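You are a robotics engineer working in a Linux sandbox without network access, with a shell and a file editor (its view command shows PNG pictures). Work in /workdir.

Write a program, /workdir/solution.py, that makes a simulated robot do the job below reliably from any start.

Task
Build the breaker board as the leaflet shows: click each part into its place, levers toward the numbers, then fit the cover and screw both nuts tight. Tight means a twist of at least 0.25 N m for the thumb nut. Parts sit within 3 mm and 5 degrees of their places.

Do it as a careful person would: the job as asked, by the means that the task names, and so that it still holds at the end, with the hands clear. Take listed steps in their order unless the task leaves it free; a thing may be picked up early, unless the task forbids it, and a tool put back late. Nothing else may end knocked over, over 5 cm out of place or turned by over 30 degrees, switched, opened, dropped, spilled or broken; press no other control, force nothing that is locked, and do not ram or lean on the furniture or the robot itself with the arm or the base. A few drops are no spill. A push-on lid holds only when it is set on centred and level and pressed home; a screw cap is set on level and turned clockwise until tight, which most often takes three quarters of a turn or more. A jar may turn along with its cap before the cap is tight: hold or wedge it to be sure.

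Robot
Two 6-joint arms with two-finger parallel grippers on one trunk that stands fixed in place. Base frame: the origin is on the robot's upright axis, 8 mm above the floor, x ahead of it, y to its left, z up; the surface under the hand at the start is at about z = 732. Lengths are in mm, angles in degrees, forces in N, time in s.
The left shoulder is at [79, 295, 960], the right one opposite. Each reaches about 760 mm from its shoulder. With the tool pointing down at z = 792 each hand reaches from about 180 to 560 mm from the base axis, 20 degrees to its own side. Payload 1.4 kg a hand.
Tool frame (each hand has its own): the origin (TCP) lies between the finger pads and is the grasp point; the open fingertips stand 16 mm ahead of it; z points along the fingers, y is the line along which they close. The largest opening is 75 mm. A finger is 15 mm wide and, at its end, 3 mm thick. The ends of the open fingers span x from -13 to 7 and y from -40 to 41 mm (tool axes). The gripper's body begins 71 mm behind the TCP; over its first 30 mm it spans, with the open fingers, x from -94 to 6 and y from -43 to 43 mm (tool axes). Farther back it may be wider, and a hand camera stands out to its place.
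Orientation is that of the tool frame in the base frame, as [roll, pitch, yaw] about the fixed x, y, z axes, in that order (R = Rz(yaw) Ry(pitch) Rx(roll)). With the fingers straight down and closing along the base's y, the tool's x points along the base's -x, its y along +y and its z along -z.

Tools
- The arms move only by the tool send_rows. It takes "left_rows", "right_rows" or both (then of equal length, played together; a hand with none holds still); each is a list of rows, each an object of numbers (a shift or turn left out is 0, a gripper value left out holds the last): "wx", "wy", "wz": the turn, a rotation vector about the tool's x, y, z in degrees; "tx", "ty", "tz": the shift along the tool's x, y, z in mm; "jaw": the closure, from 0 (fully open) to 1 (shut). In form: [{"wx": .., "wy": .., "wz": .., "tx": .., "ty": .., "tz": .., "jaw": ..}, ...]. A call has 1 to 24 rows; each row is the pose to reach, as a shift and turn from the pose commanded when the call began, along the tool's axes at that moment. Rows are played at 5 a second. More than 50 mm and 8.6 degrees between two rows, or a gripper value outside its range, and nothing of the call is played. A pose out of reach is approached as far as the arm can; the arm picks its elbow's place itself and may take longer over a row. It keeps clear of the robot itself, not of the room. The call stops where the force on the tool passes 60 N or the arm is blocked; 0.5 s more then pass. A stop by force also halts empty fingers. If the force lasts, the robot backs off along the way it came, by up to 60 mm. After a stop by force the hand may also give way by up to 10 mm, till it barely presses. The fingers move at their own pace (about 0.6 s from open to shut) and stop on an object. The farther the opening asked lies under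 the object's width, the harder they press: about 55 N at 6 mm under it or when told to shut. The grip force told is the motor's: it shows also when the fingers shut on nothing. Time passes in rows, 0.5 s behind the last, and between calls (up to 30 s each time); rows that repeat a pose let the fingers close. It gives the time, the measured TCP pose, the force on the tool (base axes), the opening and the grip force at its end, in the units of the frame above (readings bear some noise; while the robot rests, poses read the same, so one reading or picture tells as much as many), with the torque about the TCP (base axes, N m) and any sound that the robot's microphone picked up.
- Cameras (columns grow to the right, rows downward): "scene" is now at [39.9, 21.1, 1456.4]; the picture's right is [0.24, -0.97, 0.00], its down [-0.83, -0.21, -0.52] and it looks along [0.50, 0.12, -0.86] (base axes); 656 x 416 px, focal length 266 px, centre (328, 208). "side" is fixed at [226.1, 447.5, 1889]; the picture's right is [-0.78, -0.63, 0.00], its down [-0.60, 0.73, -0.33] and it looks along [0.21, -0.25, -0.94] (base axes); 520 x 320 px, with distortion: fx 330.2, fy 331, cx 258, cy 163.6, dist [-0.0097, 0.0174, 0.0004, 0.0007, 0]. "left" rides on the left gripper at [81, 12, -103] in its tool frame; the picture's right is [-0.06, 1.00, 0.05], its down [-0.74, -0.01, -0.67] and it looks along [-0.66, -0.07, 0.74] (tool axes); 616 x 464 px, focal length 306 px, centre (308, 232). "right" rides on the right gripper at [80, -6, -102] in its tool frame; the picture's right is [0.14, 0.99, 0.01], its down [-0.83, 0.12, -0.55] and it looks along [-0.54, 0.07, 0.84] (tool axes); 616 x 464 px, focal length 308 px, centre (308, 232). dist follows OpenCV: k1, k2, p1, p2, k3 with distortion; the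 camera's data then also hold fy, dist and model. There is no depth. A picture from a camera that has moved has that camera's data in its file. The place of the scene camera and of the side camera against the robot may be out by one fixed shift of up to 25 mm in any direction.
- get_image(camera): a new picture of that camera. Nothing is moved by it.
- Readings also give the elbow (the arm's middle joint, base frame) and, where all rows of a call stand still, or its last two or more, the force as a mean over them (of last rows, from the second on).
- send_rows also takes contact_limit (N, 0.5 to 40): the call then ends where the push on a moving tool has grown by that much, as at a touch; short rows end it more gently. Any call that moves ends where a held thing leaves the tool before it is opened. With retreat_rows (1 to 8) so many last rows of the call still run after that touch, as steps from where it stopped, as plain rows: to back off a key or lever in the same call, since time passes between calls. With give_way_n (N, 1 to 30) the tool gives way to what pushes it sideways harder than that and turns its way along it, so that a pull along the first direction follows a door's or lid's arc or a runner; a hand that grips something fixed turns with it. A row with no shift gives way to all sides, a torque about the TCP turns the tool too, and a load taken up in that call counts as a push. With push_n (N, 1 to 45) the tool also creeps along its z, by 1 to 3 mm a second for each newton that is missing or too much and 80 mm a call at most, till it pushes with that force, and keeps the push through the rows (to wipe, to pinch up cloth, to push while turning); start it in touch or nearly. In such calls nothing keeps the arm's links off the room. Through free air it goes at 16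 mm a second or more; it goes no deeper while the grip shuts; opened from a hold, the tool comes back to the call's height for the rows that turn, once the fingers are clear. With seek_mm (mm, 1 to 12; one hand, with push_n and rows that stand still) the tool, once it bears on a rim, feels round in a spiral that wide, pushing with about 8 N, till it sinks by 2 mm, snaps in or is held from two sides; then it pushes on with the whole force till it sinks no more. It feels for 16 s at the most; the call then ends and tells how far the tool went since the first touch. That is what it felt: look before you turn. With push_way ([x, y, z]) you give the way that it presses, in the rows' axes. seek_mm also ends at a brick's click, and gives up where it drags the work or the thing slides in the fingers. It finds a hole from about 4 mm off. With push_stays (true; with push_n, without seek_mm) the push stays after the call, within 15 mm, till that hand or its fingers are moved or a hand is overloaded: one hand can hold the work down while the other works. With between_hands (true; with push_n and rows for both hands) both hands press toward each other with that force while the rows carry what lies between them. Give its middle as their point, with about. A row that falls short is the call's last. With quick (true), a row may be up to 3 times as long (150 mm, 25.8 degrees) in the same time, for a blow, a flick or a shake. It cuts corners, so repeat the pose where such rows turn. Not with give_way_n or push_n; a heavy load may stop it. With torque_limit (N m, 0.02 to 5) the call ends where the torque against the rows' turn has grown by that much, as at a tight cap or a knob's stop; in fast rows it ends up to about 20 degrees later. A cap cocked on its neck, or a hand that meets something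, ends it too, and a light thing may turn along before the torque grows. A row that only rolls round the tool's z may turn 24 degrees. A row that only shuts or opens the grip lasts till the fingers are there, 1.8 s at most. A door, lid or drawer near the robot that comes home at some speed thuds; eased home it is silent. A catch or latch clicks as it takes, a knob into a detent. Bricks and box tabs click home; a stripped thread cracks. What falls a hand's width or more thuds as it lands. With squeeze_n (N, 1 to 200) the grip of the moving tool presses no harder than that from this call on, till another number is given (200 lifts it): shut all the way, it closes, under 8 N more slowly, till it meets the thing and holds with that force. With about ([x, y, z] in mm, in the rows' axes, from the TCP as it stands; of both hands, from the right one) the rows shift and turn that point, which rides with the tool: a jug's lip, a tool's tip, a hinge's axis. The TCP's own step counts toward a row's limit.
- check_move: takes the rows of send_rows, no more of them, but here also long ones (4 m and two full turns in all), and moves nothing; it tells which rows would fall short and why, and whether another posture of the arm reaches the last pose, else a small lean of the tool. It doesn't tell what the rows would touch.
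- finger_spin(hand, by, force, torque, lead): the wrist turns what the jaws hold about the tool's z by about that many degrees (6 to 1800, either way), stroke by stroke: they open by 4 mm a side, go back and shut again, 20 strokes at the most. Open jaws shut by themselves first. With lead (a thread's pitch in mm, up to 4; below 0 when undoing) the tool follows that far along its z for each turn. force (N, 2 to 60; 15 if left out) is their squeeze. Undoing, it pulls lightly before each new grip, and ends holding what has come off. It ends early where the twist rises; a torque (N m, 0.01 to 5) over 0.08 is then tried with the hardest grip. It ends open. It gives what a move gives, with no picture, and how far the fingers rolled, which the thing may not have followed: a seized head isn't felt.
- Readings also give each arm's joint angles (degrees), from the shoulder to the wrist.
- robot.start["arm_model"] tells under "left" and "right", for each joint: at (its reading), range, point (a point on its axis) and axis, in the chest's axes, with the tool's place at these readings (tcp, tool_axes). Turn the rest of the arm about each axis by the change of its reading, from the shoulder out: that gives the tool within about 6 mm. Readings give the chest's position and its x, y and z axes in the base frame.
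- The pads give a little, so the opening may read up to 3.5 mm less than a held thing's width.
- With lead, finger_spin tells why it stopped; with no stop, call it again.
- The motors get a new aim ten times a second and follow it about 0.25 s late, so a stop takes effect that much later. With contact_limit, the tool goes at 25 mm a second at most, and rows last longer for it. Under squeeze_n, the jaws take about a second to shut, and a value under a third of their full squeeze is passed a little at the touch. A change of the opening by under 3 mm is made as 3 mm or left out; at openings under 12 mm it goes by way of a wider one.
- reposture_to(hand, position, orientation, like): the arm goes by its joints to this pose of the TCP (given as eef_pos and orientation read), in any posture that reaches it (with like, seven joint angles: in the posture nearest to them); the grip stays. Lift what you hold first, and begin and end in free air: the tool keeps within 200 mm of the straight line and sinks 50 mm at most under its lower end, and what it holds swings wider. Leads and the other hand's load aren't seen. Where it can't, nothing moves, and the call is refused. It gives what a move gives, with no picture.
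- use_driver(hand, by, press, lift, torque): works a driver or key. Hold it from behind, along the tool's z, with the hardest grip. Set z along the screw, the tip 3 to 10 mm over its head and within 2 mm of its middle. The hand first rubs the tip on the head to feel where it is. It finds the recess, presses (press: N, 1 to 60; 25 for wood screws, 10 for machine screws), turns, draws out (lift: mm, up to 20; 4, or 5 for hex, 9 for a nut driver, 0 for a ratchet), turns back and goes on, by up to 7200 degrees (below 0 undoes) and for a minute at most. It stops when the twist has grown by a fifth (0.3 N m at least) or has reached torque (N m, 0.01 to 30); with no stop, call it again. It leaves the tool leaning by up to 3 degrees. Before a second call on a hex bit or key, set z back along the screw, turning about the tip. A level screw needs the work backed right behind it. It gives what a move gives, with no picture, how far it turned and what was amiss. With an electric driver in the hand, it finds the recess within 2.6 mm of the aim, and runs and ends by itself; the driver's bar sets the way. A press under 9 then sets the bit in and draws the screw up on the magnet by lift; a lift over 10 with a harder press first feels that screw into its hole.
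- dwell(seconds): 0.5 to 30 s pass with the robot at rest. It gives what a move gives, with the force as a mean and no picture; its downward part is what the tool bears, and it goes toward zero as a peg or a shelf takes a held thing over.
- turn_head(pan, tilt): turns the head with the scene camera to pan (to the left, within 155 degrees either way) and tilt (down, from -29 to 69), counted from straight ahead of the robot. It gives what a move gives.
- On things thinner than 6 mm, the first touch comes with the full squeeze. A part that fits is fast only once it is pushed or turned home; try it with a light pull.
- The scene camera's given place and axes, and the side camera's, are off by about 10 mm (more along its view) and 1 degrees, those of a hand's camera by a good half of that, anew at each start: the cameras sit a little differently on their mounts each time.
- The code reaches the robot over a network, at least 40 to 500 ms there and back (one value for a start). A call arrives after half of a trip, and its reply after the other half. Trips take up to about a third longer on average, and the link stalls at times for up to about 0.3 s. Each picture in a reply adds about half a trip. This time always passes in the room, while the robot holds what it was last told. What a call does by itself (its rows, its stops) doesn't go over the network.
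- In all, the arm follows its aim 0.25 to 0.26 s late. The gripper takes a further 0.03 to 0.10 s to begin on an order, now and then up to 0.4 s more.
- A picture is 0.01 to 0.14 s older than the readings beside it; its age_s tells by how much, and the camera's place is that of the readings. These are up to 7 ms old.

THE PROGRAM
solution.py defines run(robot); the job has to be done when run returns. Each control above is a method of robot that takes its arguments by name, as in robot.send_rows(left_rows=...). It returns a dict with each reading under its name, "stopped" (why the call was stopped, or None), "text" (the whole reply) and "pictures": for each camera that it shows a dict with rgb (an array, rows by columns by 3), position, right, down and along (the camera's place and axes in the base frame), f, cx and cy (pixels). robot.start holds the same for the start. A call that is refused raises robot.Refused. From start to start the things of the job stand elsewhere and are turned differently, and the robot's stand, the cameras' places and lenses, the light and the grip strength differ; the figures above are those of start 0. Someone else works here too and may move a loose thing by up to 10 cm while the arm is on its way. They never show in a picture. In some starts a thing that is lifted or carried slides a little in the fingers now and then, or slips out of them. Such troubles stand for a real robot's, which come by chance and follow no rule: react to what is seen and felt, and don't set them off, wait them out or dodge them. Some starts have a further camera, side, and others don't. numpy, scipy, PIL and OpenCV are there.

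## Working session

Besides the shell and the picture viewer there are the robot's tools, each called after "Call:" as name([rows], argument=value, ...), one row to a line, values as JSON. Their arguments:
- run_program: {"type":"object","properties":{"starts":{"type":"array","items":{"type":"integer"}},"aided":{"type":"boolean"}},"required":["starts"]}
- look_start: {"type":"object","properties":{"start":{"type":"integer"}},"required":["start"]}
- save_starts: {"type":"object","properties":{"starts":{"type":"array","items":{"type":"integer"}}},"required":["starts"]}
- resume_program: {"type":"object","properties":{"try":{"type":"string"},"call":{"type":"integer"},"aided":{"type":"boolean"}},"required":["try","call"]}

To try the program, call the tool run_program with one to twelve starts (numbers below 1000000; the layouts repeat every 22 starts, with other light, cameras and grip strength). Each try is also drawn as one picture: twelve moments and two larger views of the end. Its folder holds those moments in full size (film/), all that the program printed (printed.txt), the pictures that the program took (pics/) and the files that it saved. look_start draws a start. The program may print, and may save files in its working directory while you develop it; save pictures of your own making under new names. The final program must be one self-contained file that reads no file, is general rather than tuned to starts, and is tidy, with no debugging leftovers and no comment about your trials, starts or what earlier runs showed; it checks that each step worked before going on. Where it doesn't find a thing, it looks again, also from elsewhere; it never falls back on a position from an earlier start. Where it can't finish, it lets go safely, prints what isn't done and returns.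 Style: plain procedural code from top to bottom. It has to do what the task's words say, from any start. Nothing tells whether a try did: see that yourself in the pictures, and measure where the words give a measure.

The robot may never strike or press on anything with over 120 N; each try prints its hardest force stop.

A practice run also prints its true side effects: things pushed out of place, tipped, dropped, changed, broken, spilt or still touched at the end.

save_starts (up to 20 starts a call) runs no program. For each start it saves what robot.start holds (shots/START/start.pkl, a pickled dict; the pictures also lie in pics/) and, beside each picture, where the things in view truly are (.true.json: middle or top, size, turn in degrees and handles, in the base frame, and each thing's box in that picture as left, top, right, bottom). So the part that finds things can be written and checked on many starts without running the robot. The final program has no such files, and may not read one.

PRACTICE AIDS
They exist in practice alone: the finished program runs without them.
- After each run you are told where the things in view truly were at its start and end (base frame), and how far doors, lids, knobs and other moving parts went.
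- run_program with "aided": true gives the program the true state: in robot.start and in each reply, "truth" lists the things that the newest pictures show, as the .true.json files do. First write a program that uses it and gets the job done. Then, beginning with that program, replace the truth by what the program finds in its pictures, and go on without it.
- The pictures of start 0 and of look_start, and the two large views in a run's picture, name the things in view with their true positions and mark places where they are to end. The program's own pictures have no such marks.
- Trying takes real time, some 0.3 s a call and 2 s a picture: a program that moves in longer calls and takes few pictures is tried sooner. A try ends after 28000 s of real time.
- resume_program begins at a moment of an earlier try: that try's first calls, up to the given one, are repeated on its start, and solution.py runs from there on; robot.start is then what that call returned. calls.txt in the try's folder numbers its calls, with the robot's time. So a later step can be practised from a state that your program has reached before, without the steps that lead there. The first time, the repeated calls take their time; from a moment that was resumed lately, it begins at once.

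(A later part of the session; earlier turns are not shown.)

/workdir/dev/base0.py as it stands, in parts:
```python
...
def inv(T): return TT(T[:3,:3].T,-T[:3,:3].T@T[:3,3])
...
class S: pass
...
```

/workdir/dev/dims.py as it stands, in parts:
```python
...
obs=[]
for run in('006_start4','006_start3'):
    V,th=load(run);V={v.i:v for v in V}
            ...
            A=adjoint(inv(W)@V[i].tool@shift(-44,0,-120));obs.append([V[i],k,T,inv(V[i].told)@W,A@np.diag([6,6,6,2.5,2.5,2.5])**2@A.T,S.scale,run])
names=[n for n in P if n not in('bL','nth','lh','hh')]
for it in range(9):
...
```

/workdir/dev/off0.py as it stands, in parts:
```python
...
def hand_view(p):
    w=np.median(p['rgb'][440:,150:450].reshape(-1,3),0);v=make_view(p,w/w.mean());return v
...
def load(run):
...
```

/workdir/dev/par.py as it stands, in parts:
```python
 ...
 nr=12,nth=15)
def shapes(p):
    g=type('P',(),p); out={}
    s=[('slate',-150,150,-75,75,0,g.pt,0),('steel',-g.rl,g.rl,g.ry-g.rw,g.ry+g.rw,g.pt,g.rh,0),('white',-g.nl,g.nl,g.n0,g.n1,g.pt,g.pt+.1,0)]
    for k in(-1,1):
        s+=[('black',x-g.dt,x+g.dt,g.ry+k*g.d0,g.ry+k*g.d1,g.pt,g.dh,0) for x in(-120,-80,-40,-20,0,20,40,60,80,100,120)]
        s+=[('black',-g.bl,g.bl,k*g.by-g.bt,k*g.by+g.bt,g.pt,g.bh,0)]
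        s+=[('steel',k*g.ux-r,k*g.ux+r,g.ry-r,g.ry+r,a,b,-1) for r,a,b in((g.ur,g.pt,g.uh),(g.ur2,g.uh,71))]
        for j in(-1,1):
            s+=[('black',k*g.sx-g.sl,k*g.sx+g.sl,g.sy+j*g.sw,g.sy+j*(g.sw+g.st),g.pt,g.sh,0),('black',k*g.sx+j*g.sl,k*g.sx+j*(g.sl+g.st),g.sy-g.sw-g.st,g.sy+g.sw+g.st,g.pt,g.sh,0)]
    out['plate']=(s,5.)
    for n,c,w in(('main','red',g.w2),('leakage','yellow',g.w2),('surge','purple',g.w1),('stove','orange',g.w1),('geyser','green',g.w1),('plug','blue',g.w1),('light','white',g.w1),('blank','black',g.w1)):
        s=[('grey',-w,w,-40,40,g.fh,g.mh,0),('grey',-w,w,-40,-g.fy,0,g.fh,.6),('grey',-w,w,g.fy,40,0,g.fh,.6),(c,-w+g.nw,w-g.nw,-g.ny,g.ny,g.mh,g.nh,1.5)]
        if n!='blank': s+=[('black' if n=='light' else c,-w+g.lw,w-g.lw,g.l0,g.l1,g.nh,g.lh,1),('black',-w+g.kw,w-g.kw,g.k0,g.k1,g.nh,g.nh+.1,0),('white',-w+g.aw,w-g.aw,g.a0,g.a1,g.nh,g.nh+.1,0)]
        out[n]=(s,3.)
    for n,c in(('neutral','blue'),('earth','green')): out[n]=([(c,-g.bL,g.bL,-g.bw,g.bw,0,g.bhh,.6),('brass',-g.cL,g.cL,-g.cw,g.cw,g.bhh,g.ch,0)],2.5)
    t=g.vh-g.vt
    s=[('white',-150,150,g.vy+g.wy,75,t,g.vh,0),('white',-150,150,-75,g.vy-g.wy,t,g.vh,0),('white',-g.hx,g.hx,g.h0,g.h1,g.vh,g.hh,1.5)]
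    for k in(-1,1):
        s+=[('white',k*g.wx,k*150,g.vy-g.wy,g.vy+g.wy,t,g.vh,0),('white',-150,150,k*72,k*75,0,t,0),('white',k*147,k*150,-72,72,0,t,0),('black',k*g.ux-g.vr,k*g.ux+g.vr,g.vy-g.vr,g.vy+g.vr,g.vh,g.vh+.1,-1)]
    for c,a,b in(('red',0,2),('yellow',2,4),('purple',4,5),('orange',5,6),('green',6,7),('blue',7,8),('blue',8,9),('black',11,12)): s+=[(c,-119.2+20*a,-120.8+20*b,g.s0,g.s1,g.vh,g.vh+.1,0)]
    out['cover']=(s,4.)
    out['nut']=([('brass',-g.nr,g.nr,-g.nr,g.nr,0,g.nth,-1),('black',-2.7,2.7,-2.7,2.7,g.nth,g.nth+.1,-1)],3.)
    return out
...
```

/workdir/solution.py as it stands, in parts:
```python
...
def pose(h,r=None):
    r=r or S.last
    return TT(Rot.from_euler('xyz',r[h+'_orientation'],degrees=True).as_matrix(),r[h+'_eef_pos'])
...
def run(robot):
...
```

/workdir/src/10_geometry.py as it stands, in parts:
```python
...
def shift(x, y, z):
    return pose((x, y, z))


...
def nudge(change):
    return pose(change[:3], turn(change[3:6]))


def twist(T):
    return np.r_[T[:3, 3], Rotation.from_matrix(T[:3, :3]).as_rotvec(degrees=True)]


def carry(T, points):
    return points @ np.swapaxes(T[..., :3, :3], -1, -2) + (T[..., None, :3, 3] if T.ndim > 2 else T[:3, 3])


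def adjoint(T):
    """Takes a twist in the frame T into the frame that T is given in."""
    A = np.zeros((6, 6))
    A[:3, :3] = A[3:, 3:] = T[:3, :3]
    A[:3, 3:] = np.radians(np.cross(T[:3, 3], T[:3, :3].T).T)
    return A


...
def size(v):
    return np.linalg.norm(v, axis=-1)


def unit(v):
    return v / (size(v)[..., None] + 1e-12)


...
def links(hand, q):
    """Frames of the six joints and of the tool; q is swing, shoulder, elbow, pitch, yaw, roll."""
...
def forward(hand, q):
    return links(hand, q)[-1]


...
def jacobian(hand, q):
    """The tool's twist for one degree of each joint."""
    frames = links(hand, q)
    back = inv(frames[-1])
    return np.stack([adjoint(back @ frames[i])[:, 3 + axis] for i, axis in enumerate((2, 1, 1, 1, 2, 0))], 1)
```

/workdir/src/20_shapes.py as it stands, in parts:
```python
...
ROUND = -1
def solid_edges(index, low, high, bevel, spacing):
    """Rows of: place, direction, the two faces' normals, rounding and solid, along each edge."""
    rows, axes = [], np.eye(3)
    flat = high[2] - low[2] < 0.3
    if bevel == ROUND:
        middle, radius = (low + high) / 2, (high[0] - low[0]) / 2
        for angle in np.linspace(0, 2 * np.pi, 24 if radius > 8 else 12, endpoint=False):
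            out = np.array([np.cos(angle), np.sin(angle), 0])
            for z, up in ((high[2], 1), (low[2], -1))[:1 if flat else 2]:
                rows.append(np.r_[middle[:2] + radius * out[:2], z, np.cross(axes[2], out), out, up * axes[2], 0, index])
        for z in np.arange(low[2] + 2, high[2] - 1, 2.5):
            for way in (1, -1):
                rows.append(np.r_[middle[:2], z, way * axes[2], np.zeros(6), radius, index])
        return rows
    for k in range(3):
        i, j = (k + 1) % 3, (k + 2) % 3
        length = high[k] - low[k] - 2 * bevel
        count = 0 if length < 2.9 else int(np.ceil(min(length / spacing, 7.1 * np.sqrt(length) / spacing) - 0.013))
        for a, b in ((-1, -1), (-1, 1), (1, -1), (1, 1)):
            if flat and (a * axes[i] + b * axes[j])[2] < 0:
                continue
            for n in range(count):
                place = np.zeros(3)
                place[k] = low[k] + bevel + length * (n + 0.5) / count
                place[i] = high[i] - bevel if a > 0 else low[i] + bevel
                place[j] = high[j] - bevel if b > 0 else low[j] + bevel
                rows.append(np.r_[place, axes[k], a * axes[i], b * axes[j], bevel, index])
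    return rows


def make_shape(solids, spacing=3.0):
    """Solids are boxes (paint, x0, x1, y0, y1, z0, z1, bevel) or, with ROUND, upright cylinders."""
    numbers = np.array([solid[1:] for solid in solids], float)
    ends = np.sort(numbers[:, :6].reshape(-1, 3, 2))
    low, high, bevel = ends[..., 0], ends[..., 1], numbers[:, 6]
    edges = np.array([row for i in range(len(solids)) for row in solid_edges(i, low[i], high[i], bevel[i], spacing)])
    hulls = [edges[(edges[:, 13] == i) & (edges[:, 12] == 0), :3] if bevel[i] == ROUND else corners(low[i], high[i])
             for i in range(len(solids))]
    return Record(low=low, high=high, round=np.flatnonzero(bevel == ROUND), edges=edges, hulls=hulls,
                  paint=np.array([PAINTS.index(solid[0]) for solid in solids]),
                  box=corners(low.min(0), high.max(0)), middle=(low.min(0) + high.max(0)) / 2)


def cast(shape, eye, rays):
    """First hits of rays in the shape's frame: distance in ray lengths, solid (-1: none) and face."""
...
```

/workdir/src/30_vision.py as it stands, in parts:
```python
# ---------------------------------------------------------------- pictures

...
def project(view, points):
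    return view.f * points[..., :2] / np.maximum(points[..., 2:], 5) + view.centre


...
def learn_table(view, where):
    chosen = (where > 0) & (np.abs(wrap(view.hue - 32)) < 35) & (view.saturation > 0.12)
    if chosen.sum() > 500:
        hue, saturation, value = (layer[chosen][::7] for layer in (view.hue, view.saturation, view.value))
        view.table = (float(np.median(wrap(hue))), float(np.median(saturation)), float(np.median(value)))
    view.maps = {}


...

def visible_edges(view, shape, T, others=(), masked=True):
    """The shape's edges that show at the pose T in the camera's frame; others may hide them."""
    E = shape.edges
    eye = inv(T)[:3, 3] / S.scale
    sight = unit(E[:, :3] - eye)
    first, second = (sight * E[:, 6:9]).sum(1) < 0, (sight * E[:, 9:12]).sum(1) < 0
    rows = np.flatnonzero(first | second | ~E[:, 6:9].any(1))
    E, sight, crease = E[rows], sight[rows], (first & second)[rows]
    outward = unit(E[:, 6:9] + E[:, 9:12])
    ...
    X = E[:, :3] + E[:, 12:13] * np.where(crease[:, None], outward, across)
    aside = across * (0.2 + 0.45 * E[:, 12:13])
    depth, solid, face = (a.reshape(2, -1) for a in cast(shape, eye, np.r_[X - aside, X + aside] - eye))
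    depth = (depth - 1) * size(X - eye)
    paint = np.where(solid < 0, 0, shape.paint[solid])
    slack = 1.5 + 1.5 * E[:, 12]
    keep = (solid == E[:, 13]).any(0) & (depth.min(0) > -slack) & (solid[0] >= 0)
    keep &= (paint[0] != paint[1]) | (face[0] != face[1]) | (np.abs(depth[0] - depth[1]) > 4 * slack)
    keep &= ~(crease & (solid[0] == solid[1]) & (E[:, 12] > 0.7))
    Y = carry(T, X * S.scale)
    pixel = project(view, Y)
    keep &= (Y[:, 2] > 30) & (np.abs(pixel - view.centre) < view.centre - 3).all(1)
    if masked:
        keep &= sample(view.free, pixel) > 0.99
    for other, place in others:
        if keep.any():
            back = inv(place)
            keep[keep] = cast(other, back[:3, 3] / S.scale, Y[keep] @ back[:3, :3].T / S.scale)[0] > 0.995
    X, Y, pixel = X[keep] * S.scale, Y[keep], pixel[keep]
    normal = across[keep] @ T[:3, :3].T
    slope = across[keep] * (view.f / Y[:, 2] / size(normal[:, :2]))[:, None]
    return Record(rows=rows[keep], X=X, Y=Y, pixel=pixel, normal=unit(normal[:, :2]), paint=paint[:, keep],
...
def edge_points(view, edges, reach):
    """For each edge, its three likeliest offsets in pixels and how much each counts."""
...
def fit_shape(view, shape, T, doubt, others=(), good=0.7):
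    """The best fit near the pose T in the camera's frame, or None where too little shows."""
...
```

View /workdir/v/a.png

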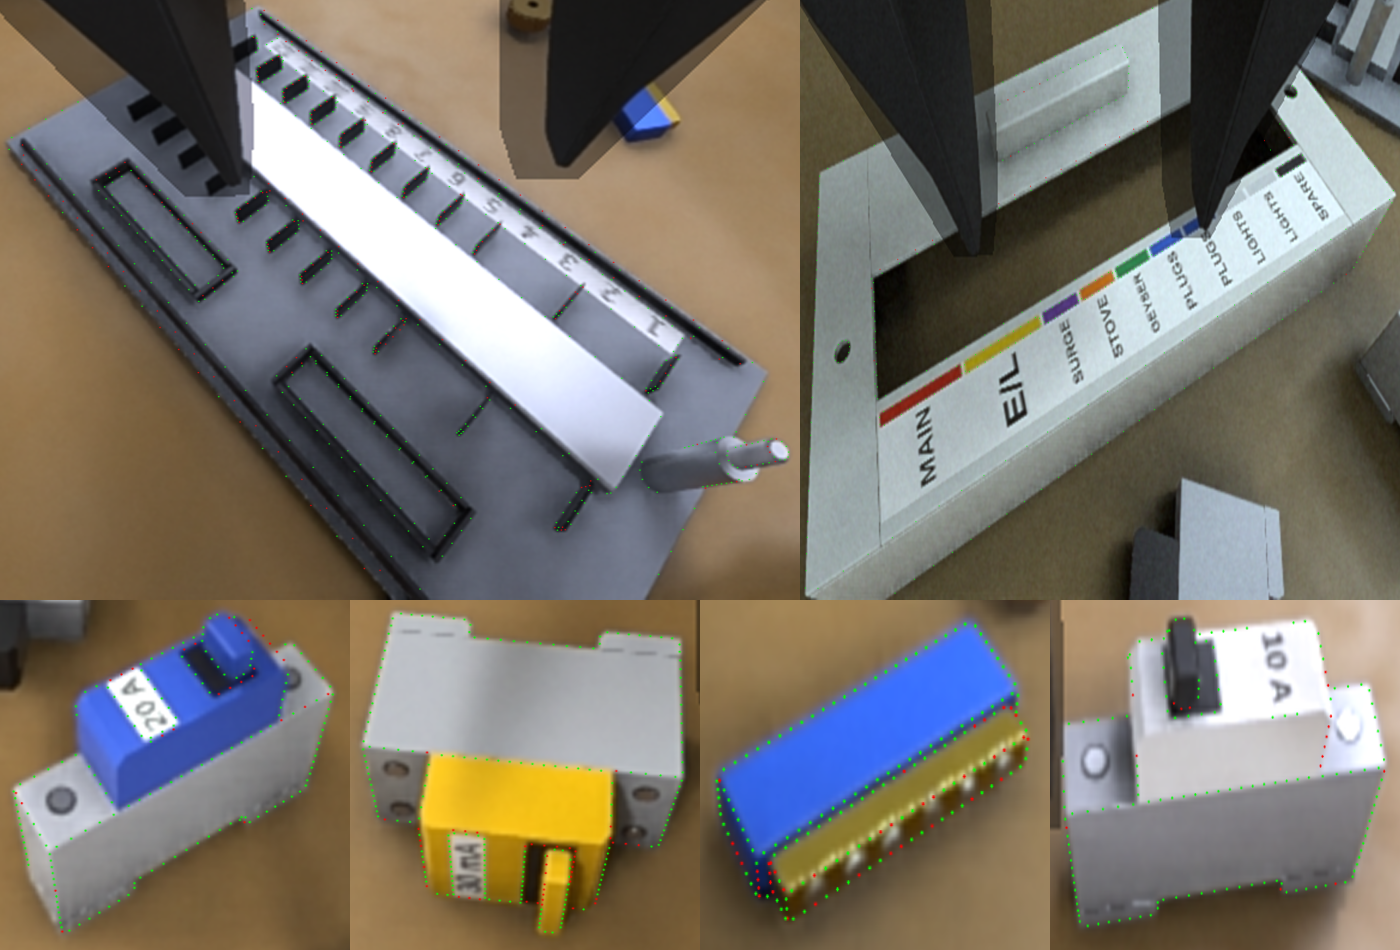

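```bash
cd /workdir; python3 - <<'EOF'
import re
s=open('src/20_shapes.py').read()
s=s.replace("""        length = high[k] - low[k] - 2 * bevel
""","""        length = high[k] - low[k] - (0, 2, 1)[k] * bevel
""").replace("""            for n in range(count):
                place = np.zeros(3)
                place[k] = low[k] + bevel + length * (n + 0.5) / count
                place[i] = high[i] - bevel if a > 0 else low[i] + bevel
                place[j] = high[j] - bevel if b > 0 else low[j] + bevel
                rows.append(np.r_[place, axes[k], a * axes[i], b * axes[j], bevel, index])
""","""            radius = bevel if k == 0 and b > 0 else 0
            for n in range(count):
                place = np.zeros(3)
                place[k] = low[k] + (k == 1) * bevel + length * (n + 0.5) / count
                place[i] = high[i] - radius if a > 0 else low[i] + radius
                place[j] = high[j] - radius if b > 0 else low[j] + radius
                rows.append(np.r_[place, axes[k], a * axes[i], b * axes[j], radius, index])
""").replace('''"""Solids are boxes (paint, x0, x1, y0, y1, z0, z1, bevel) or, with ROUND, upright cylinders."""''','''"""A solid is (paint, x0, x1, y0, y1, z0, z1, r): a box whose top edges along x are rounded by r,
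    or an upright cylinder where r is ROUND."""''')
open('src/20_shapes.py','w').write(s)
s=open('dev/par.py').read()
s=s.replace("g.fh,.6)","g.fh,0)").replace("g.mh,g.nh,1.5)","g.mh,g.nh,g.nb)").replace("g.bhh,.6)","g.bhh,0)").replace("nr=12,","nr=12,nb=3,dy=-12,uy=-12,").replace("g.ry+k*g.d0,g.ry+k*g.d1","g.dy+k*g.d0,g.dy+k*g.d1").replace("g.ry-r,g.ry+r","g.uy-r,g.uy+r")
s=s.replace("def shapes","PAR.update(pt=6,ry=-12,rl=126,rh=12,dt=.5,d0=22,d1=38,dh=17,sy=50,sh=10,by=70,bt=1.5,bh=11,ux=136,ur=5.5,ur2=2.5,n0=-66,n1=-55,fh=6.3,l0=-14,l1=-8,lw=3,k1=-3,kw=2,a0=7,a1=15,aw=.4,bw=5.8,bhh=20,cL=32,cw=3.7,ch=27,vh=50,wy=23.5,vy=-12,hx=45,h0=30,h1=43,nr=11.5)\ndef shapes")
open('dev/par.py','w').write(s)
EOF
export OMP_NUM_THREADS=1 OPENBLAS_NUM_THREADS=1; python3 /tmp/a.py >/dev/null; python3 dev/dims.py; cat > /tmp/b.py <<'EOF'
exec(open('/workdir/dev/off0.py').read())
obs=pickle.load(open('/tmp/obs.pkl','rb'));V,th=load('006_start4');V={v.i:v for v in V};out=[]
for o in obs:
    if o[0]=='006_start4' and o[8]=='plate' and o[1] in(15,20,44):
        v=V[o[1]]
        for X in([[-120,-40,10],[-95,50,10]] if o[1]==15 else [[120,-30,10],[110,55,10]]):
            u=project(v,carry(o[9],np.array(X)*S.scale));out.append(cv2.resize(cv2.getRectSubPix(np.clip(v.rgb[...,::-1]*1.7,0,255).astype('u1'),(110,110),tuple(u)),(440,440),interpolation=cv2.INTER_CUBIC)[::-1,::-1])
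cv2.imwrite('v/a.png',np.vstack([np.hstack(out[0::2]),np.hstack(out[1::2])]))
EOF
python3 /tmp/b.py
```

```text
{'plate': 0.85, 'neutral': 0.78, 'plug': 0.85, 'earth': 0.85, 'nut': 0.57, 'geyser': 0.84, 'light': 0.88, 'blank': 0.91, 'cover': 0.91, 'leakage': 0.94, 'stove': 0.82, 'main': 0.89}
{"pt": 5.97, "ry": -13.18, "rw": 17.43, "rl": 126.45, "rh": 12.65, "dt": 0.41, "d0": 22.01, "d1": 38.03, "dh": 17.31, "sx": 60.11, "sy": 49.22, "sl": 35.59, "sw": 6.46, "st": 2.83, "sh": 9.82, "by": 69.56, "bt": 2.53, "bl": 140.12, "bh": 8.22, "ux": 136.09, "ur": 5.46, "uh": 52.99, "ur2": 2.29, "n0": -66.48, "n1": -55.3, "nl": 120.28, "w1": 8.82, "w2": 18.68, "fy": 18.05, "fh": 6.2, "mh": 44.04, "ny": 22.52, "nh": 64.31, "nw": -0.17, "l0": -13.81, "l1": -8.14, "lw": 3.35, "lh": 73.0, "k0": -14.98, "k1": -3.01, "kw": 2.0, "a0": 6.78, "a1": 15.34, "aw": 0.47, "bw": 5.6, "bhh": 19.78, "bL": 35.0, "cL": 32.15, "cw": 3.61, "ch": 27.88, "vh": 49.6, "wx": 120.9, "wy": 23.57, "vy": -11.94, "hx": 43.81, "h0": 30.5, "h1": 43.18, "hh": 68.0, "vr": 3.7, "vt": 2.7, "s0": -44.21, "s1": -40.01, "nr": 11.44, "nb": 3.46, "dy": -12.89, "uy": -12.97, "nth": 15.0}
```

View /workdir/v/a.png

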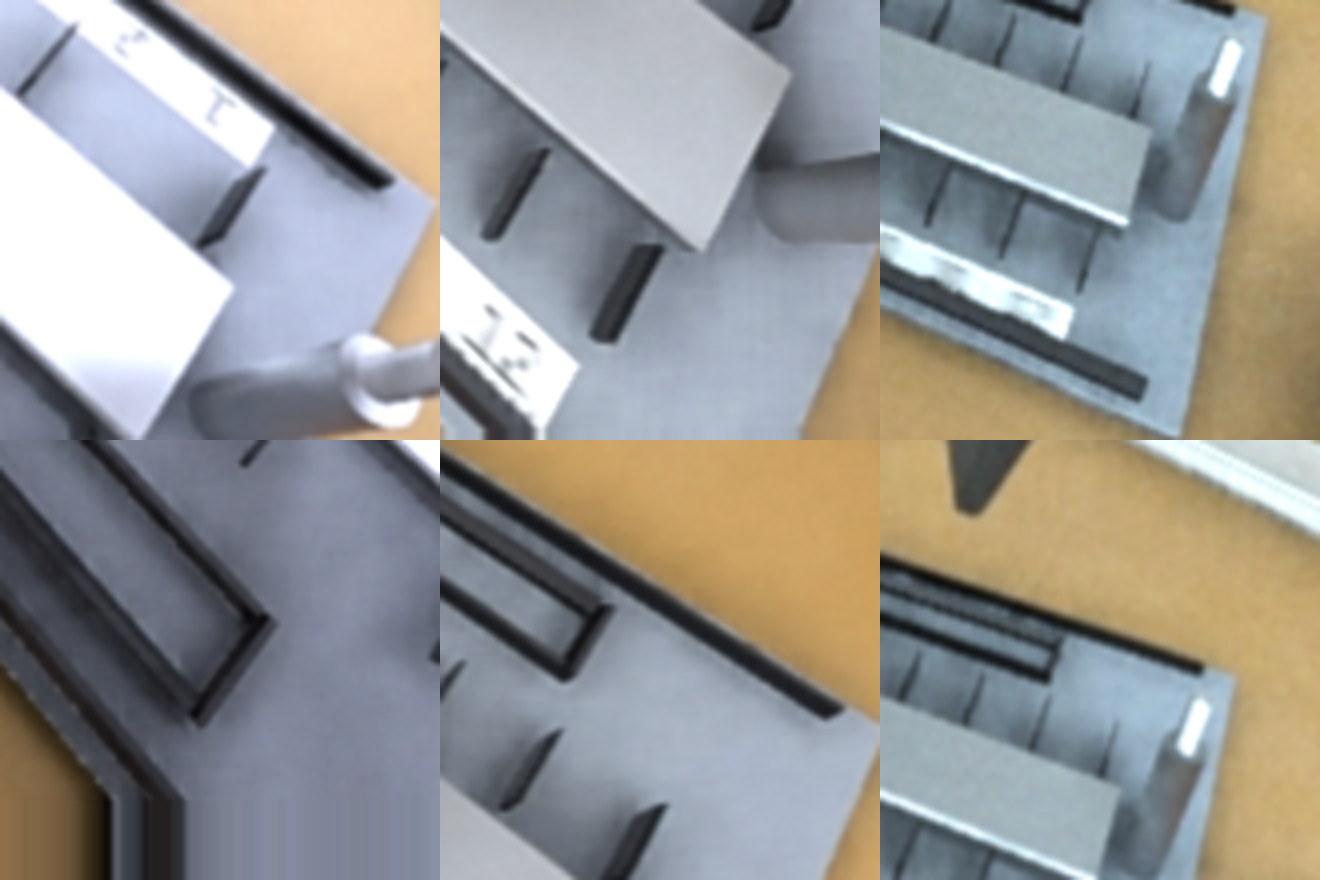

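```bash
cd /workdir; python3 - <<'EOF'
s=open('src/30_vision.py').read()
s=s.replace("""    keep &= ~(crease & (solid[0] == solid[1]) & (E[:, 12] > 0.7))
""","""    keep &= ~(crease & (solid[0] == solid[1]) & (E[:, 12] > 0.7)) & (paint != PAINTS.index('black')).any(0)
""")
open('src/30_vision.py','w').write(s)
s=open('dev/par.py').read()
s=s.replace("s+=[('black',-g.bl,g.bl,k*g.by-g.bt,k*g.by+g.bt,g.pt,g.bh,0)]","s+=[('black',-g.bl,g.bl,k*g.b0,k*g.b1,g.pt,g.bh0,0),('black',-g.bl,g.bl,k*g.b2,k*(g.b2+.6),g.bh0,g.bh,0)]")
s=s.replace("""            s+=[('black',k*g.sx-g.sl,k*g.sx+g.sl,g.sy+j*g.sw,g.sy+j*(g.sw+g.st),g.pt,g.sh,0),('black',k*g.sx+j*g.sl,k*g.sx+j*(g.sl+g.st),g.sy-g.sw-g.st,g.sy+g.sw+g.st,g.pt,g.sh,0)]""",
"""          for i,a,b in((0,g.pt,g.sh0),(g.st-.6,g.sh0,g.sh)):
            s+=[('black',k*g.sx-g.sl-i,k*g.sx+g.sl+i,g.sy+j*(g.sw+i),g.sy+j*(g.sw+g.st),a,b,0),('black',k*g.sx+j*(g.sl+i),k*g.sx+j*(g.sl+g.st),g.sy-g.sw-g.st,g.sy+g.sw+g.st,a,b,0)]""")
s=s.replace("g.pt,g.rh,0)","g.pt,g.rh,g.rb)")
s=s.replace("def shapes","PAR.update(b0=68,b1=71.5,b2=68,bh0=7,bh=11,sh0=8,sh=11,rb=1,nb=3.5,nh=64.2,a1=15.3,a0=6.8,dh=17.3,rh=12.5,dt=.4)\ndef shapes")
open('dev/par.py','w').write(s)
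EOF
sed -i "s/not in('bL','nth','lh','hh')/not in('bL','nth','lh','hh','dy','by','bt')/" dev/dims.py
export OMP_NUM_THREADS=1 OPENBLAS_NUM_THREADS=1; python3 /tmp/a.py >/dev/null; python3 dev/dims.py; cat > dev/armerr.py <<'EOF'
exec(open('/workdir/dev/off0.py').read())
from scipy.optimize import least_squares
obs=pickle.load(open('/tmp/obs.pkl','rb'))
def grav(h,q):
    F=links(h,q);pts=[(1,1.5,[0,0,132]),(2,1.0,[122,0,55]),(3,.47,[50,0,50]),(4,.4,[0,0,0]),(5,.75,[70,0,0])]
    t=np.zeros(6)
    for i,ax in enumerate((2,1,1,1,2,0)):
        for j,m,c in pts:
            if j>=i: t[i]+=np.cross(carry(F[j],np.array(c))-F[i][:3,3],[0,0,-9.81*m])@F[i][:3,ax]/1000
    return t
for run in('006_start4','006_start3'):
  O=[o for o in obs if o[0]==run and o[8]!='nut' and not(run[-1]=='3' and o[8]=='leakage')]
  keys=sorted({(o[8],tuple(np.round((o[5]@o[10])[:2,3]))) for o in O})
  for mode in('off','flex','flex+bl'):
    def model(p,o):
        a=p[:26] if o[2]=='left' else p[26:52];g=grav(o[2],o[3]);q=o[3]+a[:6]
        if mode!='off': q=q+a[12:18]*g
        if mode=='flex+bl':
            J=jacobian(o[2],o[3]);R=o[4][:3,:3];tau=J.T@np.r_[R.T@o[6]*57.3/1000,R.T@o[7]];q=q+a[18:24]*np.tanh(tau/[.5,1,1,.1,.1,.1])
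        return forward(o[2],q)@inv(o[4])@o[5]@nudge(a[6:12])
    def f(p):
        r=[]
        for o in O:
            W=o[5]@o[10];i=keys.index((o[8],tuple(np.round(W[:2,3]))));d=p[53+3*i:56+3*i];W=shift(*W[:3,3])@shift(d[0],d[1],0)@rot(2,d[2])@shift(*-W[:3,3])@W
            T=inv(model(p,o))@W;T[:3,3]/=1+p[52]/100;e=twist(inv(o[9])@T)
            C=inv(o[11]+1e-6*np.eye(6))+np.diag([.15]*3+[.05]*3)**2;r.append(np.linalg.cholesky(inv(C)).T@e)
        sg=np.r_[[3]*6,[5]*3,[.6]*3,[.5,.5,.5,2,2,2],[.5]*6,1,1]
        return np.r_[np.concatenate(r),p[:26]/sg,p[26:52]/sg,p[52]/.2,p[53:]/.4]
    o=least_squares(f,np.zeros(53+3*len(keys)),loss='soft_l1',max_nfev=8);print(run,mode,len(O),'cost %.0f'%o.cost,'rms',np.median(np.abs(o.fun[:6*len(O)])).round(2),o.x[52].round(2))
    for a in(o.x[:26],o.x[26:52]): print('  off',a[:6],'cam',a[6:12],'flex',a[12:18] if mode!='off' else '','bl',a[18:24] if mode=='flex+bl' else '')
    if mode=='flex':
        print('  resid',np.std([twist(inv(x[4])@x[5]@inv(model(o.x,x))@x[5]@x[10]@inv(x[9])@inv(x[5])@x[4]) for x in O if x[8]=='plate'],0))
print(grav('left',O[0][3]))
EOF
python3 dev/armerr.py | sed 's/  */ /g'
```

```text
{'plate': 0.9, 'neutral': 0.78, 'plug': 0.85, 'earth': 0.85, 'nut': 0.57, 'geyser': 0.84, 'light': 0.9, 'blank': 0.91, 'cover': 0.91, 'leakage': 0.94, 'stove': 0.82, 'main': 0.9}
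{"pt": 5.62, "ry": -12.09, "rw": 17.42, "rl": 126.23, "rh": 13.23, "dt": 0.5, "d0": 22.06, "d1": 37.94, "dh": 16.73, "sx": 60.05, "sy": 50.06, "sl": 35.46, "sw": 6.44, "st": 2.85, "sh": 11.39, "by": 70.0, "bt": 1.5, "bl": 140.04, "bh": 11.35, "ux": 136.04, "ur": 5.46, "uh": 52.6, "ur2": 2.04, "n0": -65.61, "n1": -54.38, "nl": 120.26, "w1": 8.82, "w2": 18.68, "fy": 18.05, "fh": 6.2, "mh": 44.04, "ny": 22.52, "nh": 64.31, "nw": -0.16, "l0": -13.81, "l1": -8.1, "lw": 3.33, "lh": 73.0, "k0": -14.98, "k1": -3.03, "kw": 2.0, "a0": 6.78, "a1": 15.35, "aw": 0.47, "bw": 5.6, "bhh": 19.79, "bL": 35.0, "cL": 32.15, "cw": 3.61, "ch": 27.88, "vh": 49.6, "wx": 120.9, "wy": 23.57, "vy": -11.94, "hx": 44.02, "h0": 30.52, "h1": 43.2, "hh": 68.0, "vr": 3.71, "vt": 2.72, "s0": -44.2, "s1": -40.0, "nr": 11.43, "nb": 3.43, "dy": -12.0, "uy": -12.12, "nth": 15.0, "b0": 67.88, "b1": 71.19, "b2": 67.76, "bh0": 7.51, "sh0": 9.08, "rb": 1.64}
006_start4 off 97 cost 1988 rms 2.29 0.13
 off [ 0.08 0.38 -0.35 0.65 0.21 0.71] cam [ 0.54 0.5 0.09 -0.46 0.92 0.04] flex bl 
 off [ 0.61 0.04 -0.09 -0.26 -0.73 -2.06] cam [-0.23 -0.01 0. 0.14 0.2 -1.78] flex bl 
006_start4 flex 97 cost 3434 rms 3.63 0.04
 off [ 0.12 -0. -0.03 0.21 0.37 0.33] cam [ 0.22 0.15 0.03 -0.36 0.75 0.34] flex [ 0. 0.02 0.01 0.14 0. -0. ] bl 
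 off [ 0.37 0.02 -0.01 -0.06 -0.17 -0.49] cam [-0.01 0. 0.01 0.02 0.11 -0.49] flex [ 0. 0.02 -0.08 -0.02 0. 0. ] bl 
 resid [1.56 2.4 0.68 0.35 0.33 1.37]
006_start4 flex+bl 97 cost 3460 rms 3.34 0.05
 off [ 0.18 -0. -0.03 0.16 0.42 0.3 ] cam [ 0.18 0.12 0.02 -0.28 0.6 0.31] flex [-0. 0. 0.03 0.14 0. 0. ] bl [ 0.04 -0.06 0.04 0.15 0.08 0.11]
 off [ 0.31 0.02 -0.01 -0.04 -0.14 -0.4 ] cam [-0. 0. 0.01 0.02 0.12 -0.4 ] flex [ 0. 0.02 -0.07 -0.02 0. -0. ] bl [-0.17 0.02 -0.1 -0.09 0.04 -0.05]
006_start3 off 77 cost 1926 rms 2.72 0.38
 off [-0.05 0.93 -0.62 -1.66 0.71 0.34] cam [ 0.14 0.06 0.5 -0.97 0.47 0.36] flex bl 
 off [-0.01 -0.51 0.28 -0.23 -0.46 0.97] cam [ 0.09 -1.04 -0.8 1.31 -0.81 0.7 ] flex bl 
006_start3 flex 77 cost 3794 rms 4.69 0.04
 off [ 0.08 0. -0.07 -0.12 0.15 0.07] cam [ 0.02 0.01 0.03 -0.11 0.09 0.09] flex [-0. 0.12 -0.43 -0.05 -0. -0. ] bl 
 off [-0.39 -0.04 -0.01 -0.01 -0.15 0.21] cam [-0.04 -0.07 -0.06 0.21 -0.28 0.17] flex [-0. -0.01 0.07 0.05 0. -0. ] bl 
 resid [5.5 5.18 3.02 1.21 0.62 0.28]
006_start3 flex+bl 77 cost 3441 rms 4.16 0.05
 off [ 0.09 0.01 -0.06 -0.12 0.17 0.08] cam [ 0.03 0.01 0.03 -0.13 0.12 0.11] flex [-0. 0.13 -0.32 -0.05 -0. 0. ] bl [-0.04 0.01 0.02 0.08 0.11 0.02]
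 off [-0.39 -0.05 -0.02 -0.01 -0.14 0.24] cam [-0.04 -0.07 -0.07 0.24 -0.32 0.2 ] flex [ 0. 0. 0.04 0.07 0. -0. ] bl [ 0.28 0.04 -0.05 -0.04 0.13 0.05]
[ 0. 12.39 5.51 0.21 -0. 0. ]
```

```bash
cd /workdir; python3 - <<'EOF'
s=open('dev/armerr.py').read()
s=s.replace("from scipy.optimize import least_squares","""def least_squares(f,x,**k):
    for it in range(3):
        r=f(x);J=np.stack([(f(x+1e-4*e)-r)/1e-4 for e in np.eye(len(x))],1);w=np.ones(len(r))
        for _ in range(10):
            d=-np.linalg.solve((J.T*w)@J,J.T@(w*r));w=1/(1+((r+J@d)/2.5)**2);w[-len(x):]=1
        x=x+d
    r=f(x);return Record(x=x,fun=r,cost=(np.log(1+(r/2.5)**2)*3.1).sum(),sd=np.sqrt(np.diag(inv((J.T*w)@J))))""")
s=s.replace("if mode=='flex':","if mode!='off':")+"print(o.sd[:26])\n"
open('dev/armerr.py','w').write(s)
EOF
export OMP_NUM_THREADS=1 OPENBLAS_NUM_THREADS=1; time python3 dev/armerr.py | sed 's/  */ /g'
```

```text
006_start4 off 97 cost 1104 rms 0.99 0.4
 off [-0. 0.6 -0.03 0.37 0.41 1.04] cam [ 2.87 3.98 -1.52 -0.11 0.51 -0.58] flex bl 
 off [ 0.49 0.14 0.93 -1.58 -0.49 -3.54] cam [-0.76 3.08 -5.2 0.26 0.12 -0.46] flex bl 
006_start4 flex 97 cost 1012 rms 0.95 0.38
 off [0.01 0.98 0.19 0.68 0.41 0.72] cam [ 3.37 2.81 -0.67 -0.31 0.39 -0.32] flex [ 0. -0.02 -0.15 0.65 10.13 0. ] bl 
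 off [ 0.44 -1.18 -0.06 -1.81 -0.48 -3.61] cam [-0.77 2.4 -2.14 0.51 0.14 -0.49] flex [ 0. 0.04 0.32 -0.14 -7.32 0. ] bl 
 resid [1.35 1.32 0.66 0.26 0.2 0.24]
006_start4 flex+bl 97 cost 786 rms 0.75 0.39
 off [-0.08 0.46 -0.02 1.06 0.41 1.11] cam [ 2.85 2.24 1.22 -0.3 0.72 -0.83] flex [ 0. 0.01 -0.12 0.67 3.65 0. ] bl [ 0.2 0.02 -0.17 0.14 0.04 0.09]
 off [ 0.52 -1.91 -0.34 -1.11 -0.59 -3.68] cam [-1.44 0.38 1.12 0.37 0.31 -0.48] flex [ 0. 0.07 0.32 0.19 -1.88 0. ] bl [ 0.21 -0.13 0.09 -0.16 0.02 0.14]
 resid [1.5 1.33 0.58 0.24 0.18 0.15]
006_start3 off 77 cost 992 rms 1.25 0.17
 off [-0.18 -0.77 -0.38 -0.72 0.75 0.7 ] cam [ 1.79 -4.8 11.87 -1.02 -0.07 0.18] flex bl 
 off [ 0.23 0.01 0.24 -0.69 -0.93 1.8 ] cam [-1.12 -4.3 -5.7 0.02 -0.46 0.39] flex bl 
006_start3 flex 77 cost 787 rms 1.13 0.13
 off [-0.1 -5.09 4.77 -3.45 0.64 0.76] cam [ 0.9 0.62 12.89 -0.02 0.14 0.38] flex [ 0. 0.22 -0.33 1.18 3.67 0. ] bl 
 off [ 0.25 -0.41 -0.61 -0.82 -0.9 1.9 ] cam [-1.31 -4.05 -5.26 0.14 -0.43 0.34] flex [ 0. 0.01 0.23 -0.44 -2.85 0. ] bl 
 resid [2.82 3.57 0.65 0.33 0.29 0.2 ]
006_start3 flex+bl 77 cost 686 rms 0.98 0.05
 off [-0.05 -5.67 3.35 -2.97 0.63 0.79] cam [ 0.55 -1.29 15.49 0.04 0.06 0.42] flex [ 0. 0.24 -0.08 0.81 3.25 0. ] bl [ 0.11 0.06 -0.14 0.11 0.02 0.04]
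 off [ 0.26 -0.67 -0.78 -0.74 -0.89 1.89] cam [-0.82 -4.03 -4.62 0.12 -0.41 0.26] flex [ 0. 0.03 0.26 -0.33 1.92 0. ] bl [ 0.13 -0.02 -0.04 -0.05 0.08 0.19]
 resid [2.93 3.45 0.68 0.3 0.32 0.21]
[ 0. 12.39 5.51 0.21 -0. 0. ]
[0.04 0.22 0.37 0.15 0.05 0.57 1.22 0.64 0.75 0.06 0.37 0.43 0.5 0.01 0.07 0.21 1.34 2. 0.02 0.03 0.03 0.02 0.02 0.03 1. 1. ]
real	1m40.174s
user	1m39.999s
sys	0m0.057s
```

```bash
cd /workdir
cp /tmp/P.json dev/P.json; cat > /tmp/b.py <<'EOF'
exec(open('/workdir/dev/off0.py').read())
out=[]
for run,ids in(('006_start4',[3,1,2]),('006_start3',[3,1,2])):
    L=[e for e in pickle.load(open(f'runs/{run}/log.pkl','rb')) if e['kind']=='shot']
    for i in ids:
        e=L[i];v=hand_view(e['pic']);r=e['last'];h=e['cam'];T=pose(r[h+'_eef_pos'],Rotation.from_euler('xyz',r[h+'_orientation'],degrees=True).as_matrix());C=inv(v.told)@T;g=r[h+'_finger_gap']
        print(g,end=' ')
        im=cv2.resize(np.clip(255*(v.rgb[...,::-1]/200)**.6,0,255).astype('u1'),None,fx=2,fy=2,interpolation=cv2.INTER_CUBIC)
        for X in([7,g/2,16],[7,-g/2,16],[0,g/2,0],[0,-g/2,0],[7,g/2,-55],[7,-g/2,-55]): cv2.circle(im,tuple(np.int32(project(v,carry(C,np.array(X)))*2)),2,(0,255,0),-1)
        u=project(v,carry(C,np.array([0,0,-15])))*2;out.append(cv2.getRectSubPix(im,(470,380),tuple(u))[::-1,::-1])
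cv2.imwrite('v/a.png',np.vstack([np.hstack(out[:3]),np.hstack(out[3:])]))
EOF
python3 /tmp/b.py
```

```text
75.1 18.0 0.0 75.0 17.9 0.0 
```

View /workdir/v/a.png

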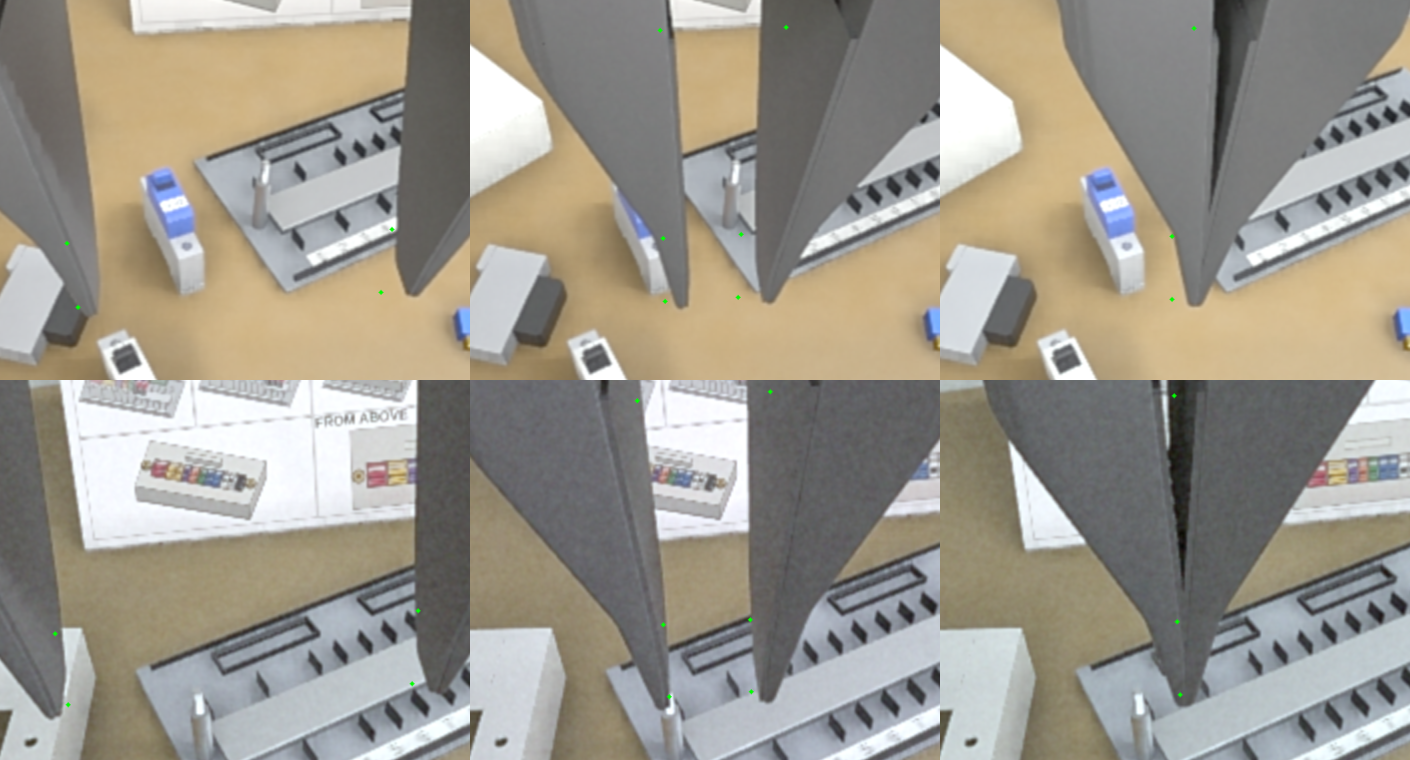

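```bash
cd /workdir; python3 - <<'EOF'
s=open('src/30_vision.py').read()
a=s.index("def visible_edges");b=s.index("    Y = carry(T, X * S.scale)")
s=s[:a]+'''def facing_edges(shape, eye):
    """Edge points that the shape itself doesn't hide: rows, places, the way across and the paints on both sides."""
    E = shape.edges
    sight = unit(E[:, :3] - eye)
    first, second = (sight * E[:, 6:9]).sum(1) < 0, (sight * E[:, 9:12]).sum(1) < 0
    rows = np.flatnonzero(first | second | ~E[:, 6:9].any(1))
    E, sight, crease = E[rows], sight[rows], (first & second)[rows]
    outward = unit(E[:, 6:9] + E[:, 9:12])
    across = unit(np.cross(E[:, 3:6], sight))
    across *= np.where((across * outward).sum(1) < 0, -1, 1)[:, None]
    X = E[:, :3] + E[:, 12:13] * np.where(crease[:, None], outward, across)
    if shape.low is None:
        return rows, X, across, np.outer(shape.paint, np.ones(len(X), int))
    aside = across * (0.2 + 0.45 * E[:, 12:13])
    depth, solid, face = (a.reshape(2, -1) for a in cast(shape, eye, np.r_[X - aside, X + aside] - eye))
    depth = (depth - 1) * size(X - eye)
    paint = np.where(solid < 0, 0, shape.paint[solid])
    slack = 1.5 + 1.5 * E[:, 12]
    keep = (solid == E[:, 13]).any(0) & (depth.min(0) > -slack) & (solid[0] >= 0)
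    keep &= (paint[0] != paint[1]) | (face[0] != face[1]) | (np.abs(depth[0] - depth[1]) > 4 * slack)
    keep &= ~(crease & (solid[0] == solid[1]) & (E[:, 12] > 0.7)) & (paint != PAINTS.index('black')).any(0)
    return rows[keep], X[keep], across[keep], paint[:, keep]


def visible_edges(view, shape, T, others=(), masked=True):
    """The shape's edges that show at the pose T in the camera's frame; others may hide them."""
    rows, X, across, paint = facing_edges(shape, inv(T)[:3, 3] / S.scale)
'''+s[b:].replace("keep &= (Y[:, 2] > 30)","keep = (Y[:, 2] > 30)").replace("    if masked:\n","    if masked and keep.any():\n")
open('src/30_vision.py','w').write(s)
EOF
cat > dev/fing.py <<'EOF'
exec(open('/workdir/dev/off0.py').read())
S.scale=1
def finger_shape(gap,p):
    rows=[]
    L=[((7,p[0],16),(7,p[1],p[2]),(0,1,0),10),((7,p[1],p[2]),(7,p[3],-30),(0,1,0),14),((7,p[4],16),(p[5],p[4],16),(0,-1,1),4),((p[5],p[4],16),(p[6],p[7],-20),(0,-1,0),16),((7,p[4],16),(7,p[0],16),(0,0,1),3)]
    for k in(-1,1):
        for a,b,o,n in L:
            a,b=[(np.array(x,float)+[0,gap/2,0])*[1,k,1] for x in(a,b)]
            for i in range(n): rows.append(np.r_[a+(b-a)*(i+1)/(n+1),unit(b-a),0,0,0,np.array(o)*[1,k,1],0,0])
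    return Record(edges=np.array(rows),low=None,paint=[PAINTS.index('black'),0])
G=[]
def item(pic,r,h):
    v=hand_view(pic);T=pose(r[h+'_eef_pos'],Rotation.from_euler('xyz',r[h+'_orientation'],degrees=True).as_matrix());m=v.free.copy();m[230:]=0;learn_table(v,m);return v,r[h+'_finger_gap'],inv(v.told)@T
for run in('006_start4','006_start3'):
    L=[e for e in pickle.load(open(f'runs/{run}/log.pkl','rb')) if e['kind']=='shot']
    for ids in([3,0],[7,4]): G.append([item(L[i]['pic'],L[i]['last'],L[i]['cam']) for i in ids])
for s in range(24):
    d=pickle.load(open(f'shots/{s}/start.pkl','rb'))
    for h in HANDS: G.append([item(d['pictures'][h],d,h)])
p=np.array([1.8,5,-3,19,0,-4,-42,1.]);Ts=[];Ds=[]
for g in G:
    v,gap,T=g[0];A=adjoint(inv(T));D=A@np.diag([3.5,3.5,7,.5,.5,.5])**2@A.T;f=fit_shape(v,finger_shape(gap,p),T,D,good=.85);Ts.append(f.T);Ds.append(D);print('%.2f'%f.match,end=' ')
for it in range(8):
    HH=np.eye(8)*.3;gg=np.zeros(8);ms=[]
    for n,g in enumerate(G):
        A=inv(Ds[n]);X=np.zeros((6,8));a=-A@twist(inv(g[0][2])@Ts[n])
        for v,gap,_ in g:
            sh=finger_shape(gap,p);e=visible_edges(v,sh,Ts[n]);off,w=edge_points(v,e,5);w=w/(1+(off/max(.8,3*.7**it))**2)**2;c=w.argmax(1);w=w[np.arange(len(c)),c]*(10 if len(g)>1 else 2);r=off[np.arange(len(c)),c]
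            B=np.stack([(e.J[:,:3]*(finger_shape(gap,p+d).edges-sh.edges)[e.rows,:3]).sum(1) for d in np.eye(8)],1)
            A+=(e.J.T*w)@e.J;X+=(e.J.T*w)@B;a+=e.J.T@(w*r);HH+=(B.T*w)@B;gg+=B.T@(w*r);ms.append(np.mean(np.abs(r)<.7))
        K=np.linalg.solve(A,X);HH-=X.T@K;gg-=K.T@a;Ts[n]=Ts[n]@nudge(np.linalg.solve(A,a))
    p+=np.linalg.solve(HH,gg)
print('\n',p,np.sqrt(np.diag(inv(HH))));print(np.array(ms))
E=np.array([twist(g[0][2]@inv(T)) for g,T in zip(G,Ts)]);print(E[:4]);print(E.mean(0),E.std(0),np.abs(E).max(0))
EOF
export OMP_NUM_THREADS=1 OPENBLAS_NUM_THREADS=1; python3 dev/fing.py | sed 's/  */ /g'
```

```text
0.47 0.53 0.49 0.38 0.48 0.58 0.48 0.51 0.52 0.47 0.47 0.38 0.48 0.54 0.58 0.51 0.51 0.50 0.46 0.48 0.52 0.53 0.46 0.50 0.30 0.61 0.39 0.55 0.47 0.50 0.53 0.56 0.46 0.29 0.54 0.41 0.50 0.57 0.51 0.52 0.53 0.55 0.42 0.54 0.48 0.49 0.62 0.57 0.47 0.47 0.55 0.55 
 [ 2.9 7.68 -10.93 15.62 0.06 -5.8 -36.79 1.34] [0.04 0.06 0.13 0.06 0.04 0.11 0.29 0.06]
[0.96 0.94 0.98 0.98 0.78 0.6 0.96 0.99 0.95 0.96 0.89 0.98 0.94 0.93 0.79 0.96 0.95 0.99 0.95 0.97 0.94 1. 0.91 0.93 0.95 0.94 0.9 0.96 0.97 0.93 0.93 0.99 1.
 0.97 1. 0.52 0.94 0.88 0.97 0.99 0.97 0.96 0.96 0.97 0.99 1. 0.94 0.97 0.95 0.94 0.96 0.96 0.98 0.97 0.95 0.91]
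[[ 5.93 1.3 2.51 -0.2 -0.06 0.39]
 [ 0.41 -1.48 0.26 0.26 -0.2 0.18]
 [ 0.28 2.46 9.05 0.96 0.2 0.21]
 [-1.99 -5.91 -3.62 0.21 -0. -0.07]]
[ 1.5 -0.41 -1.1 0.05 0. 0.01] [3.34 3.51 7.97 0.32 0.25 0.34] [10.01 9.16 20.88 0.96 0.62 0.81]
```

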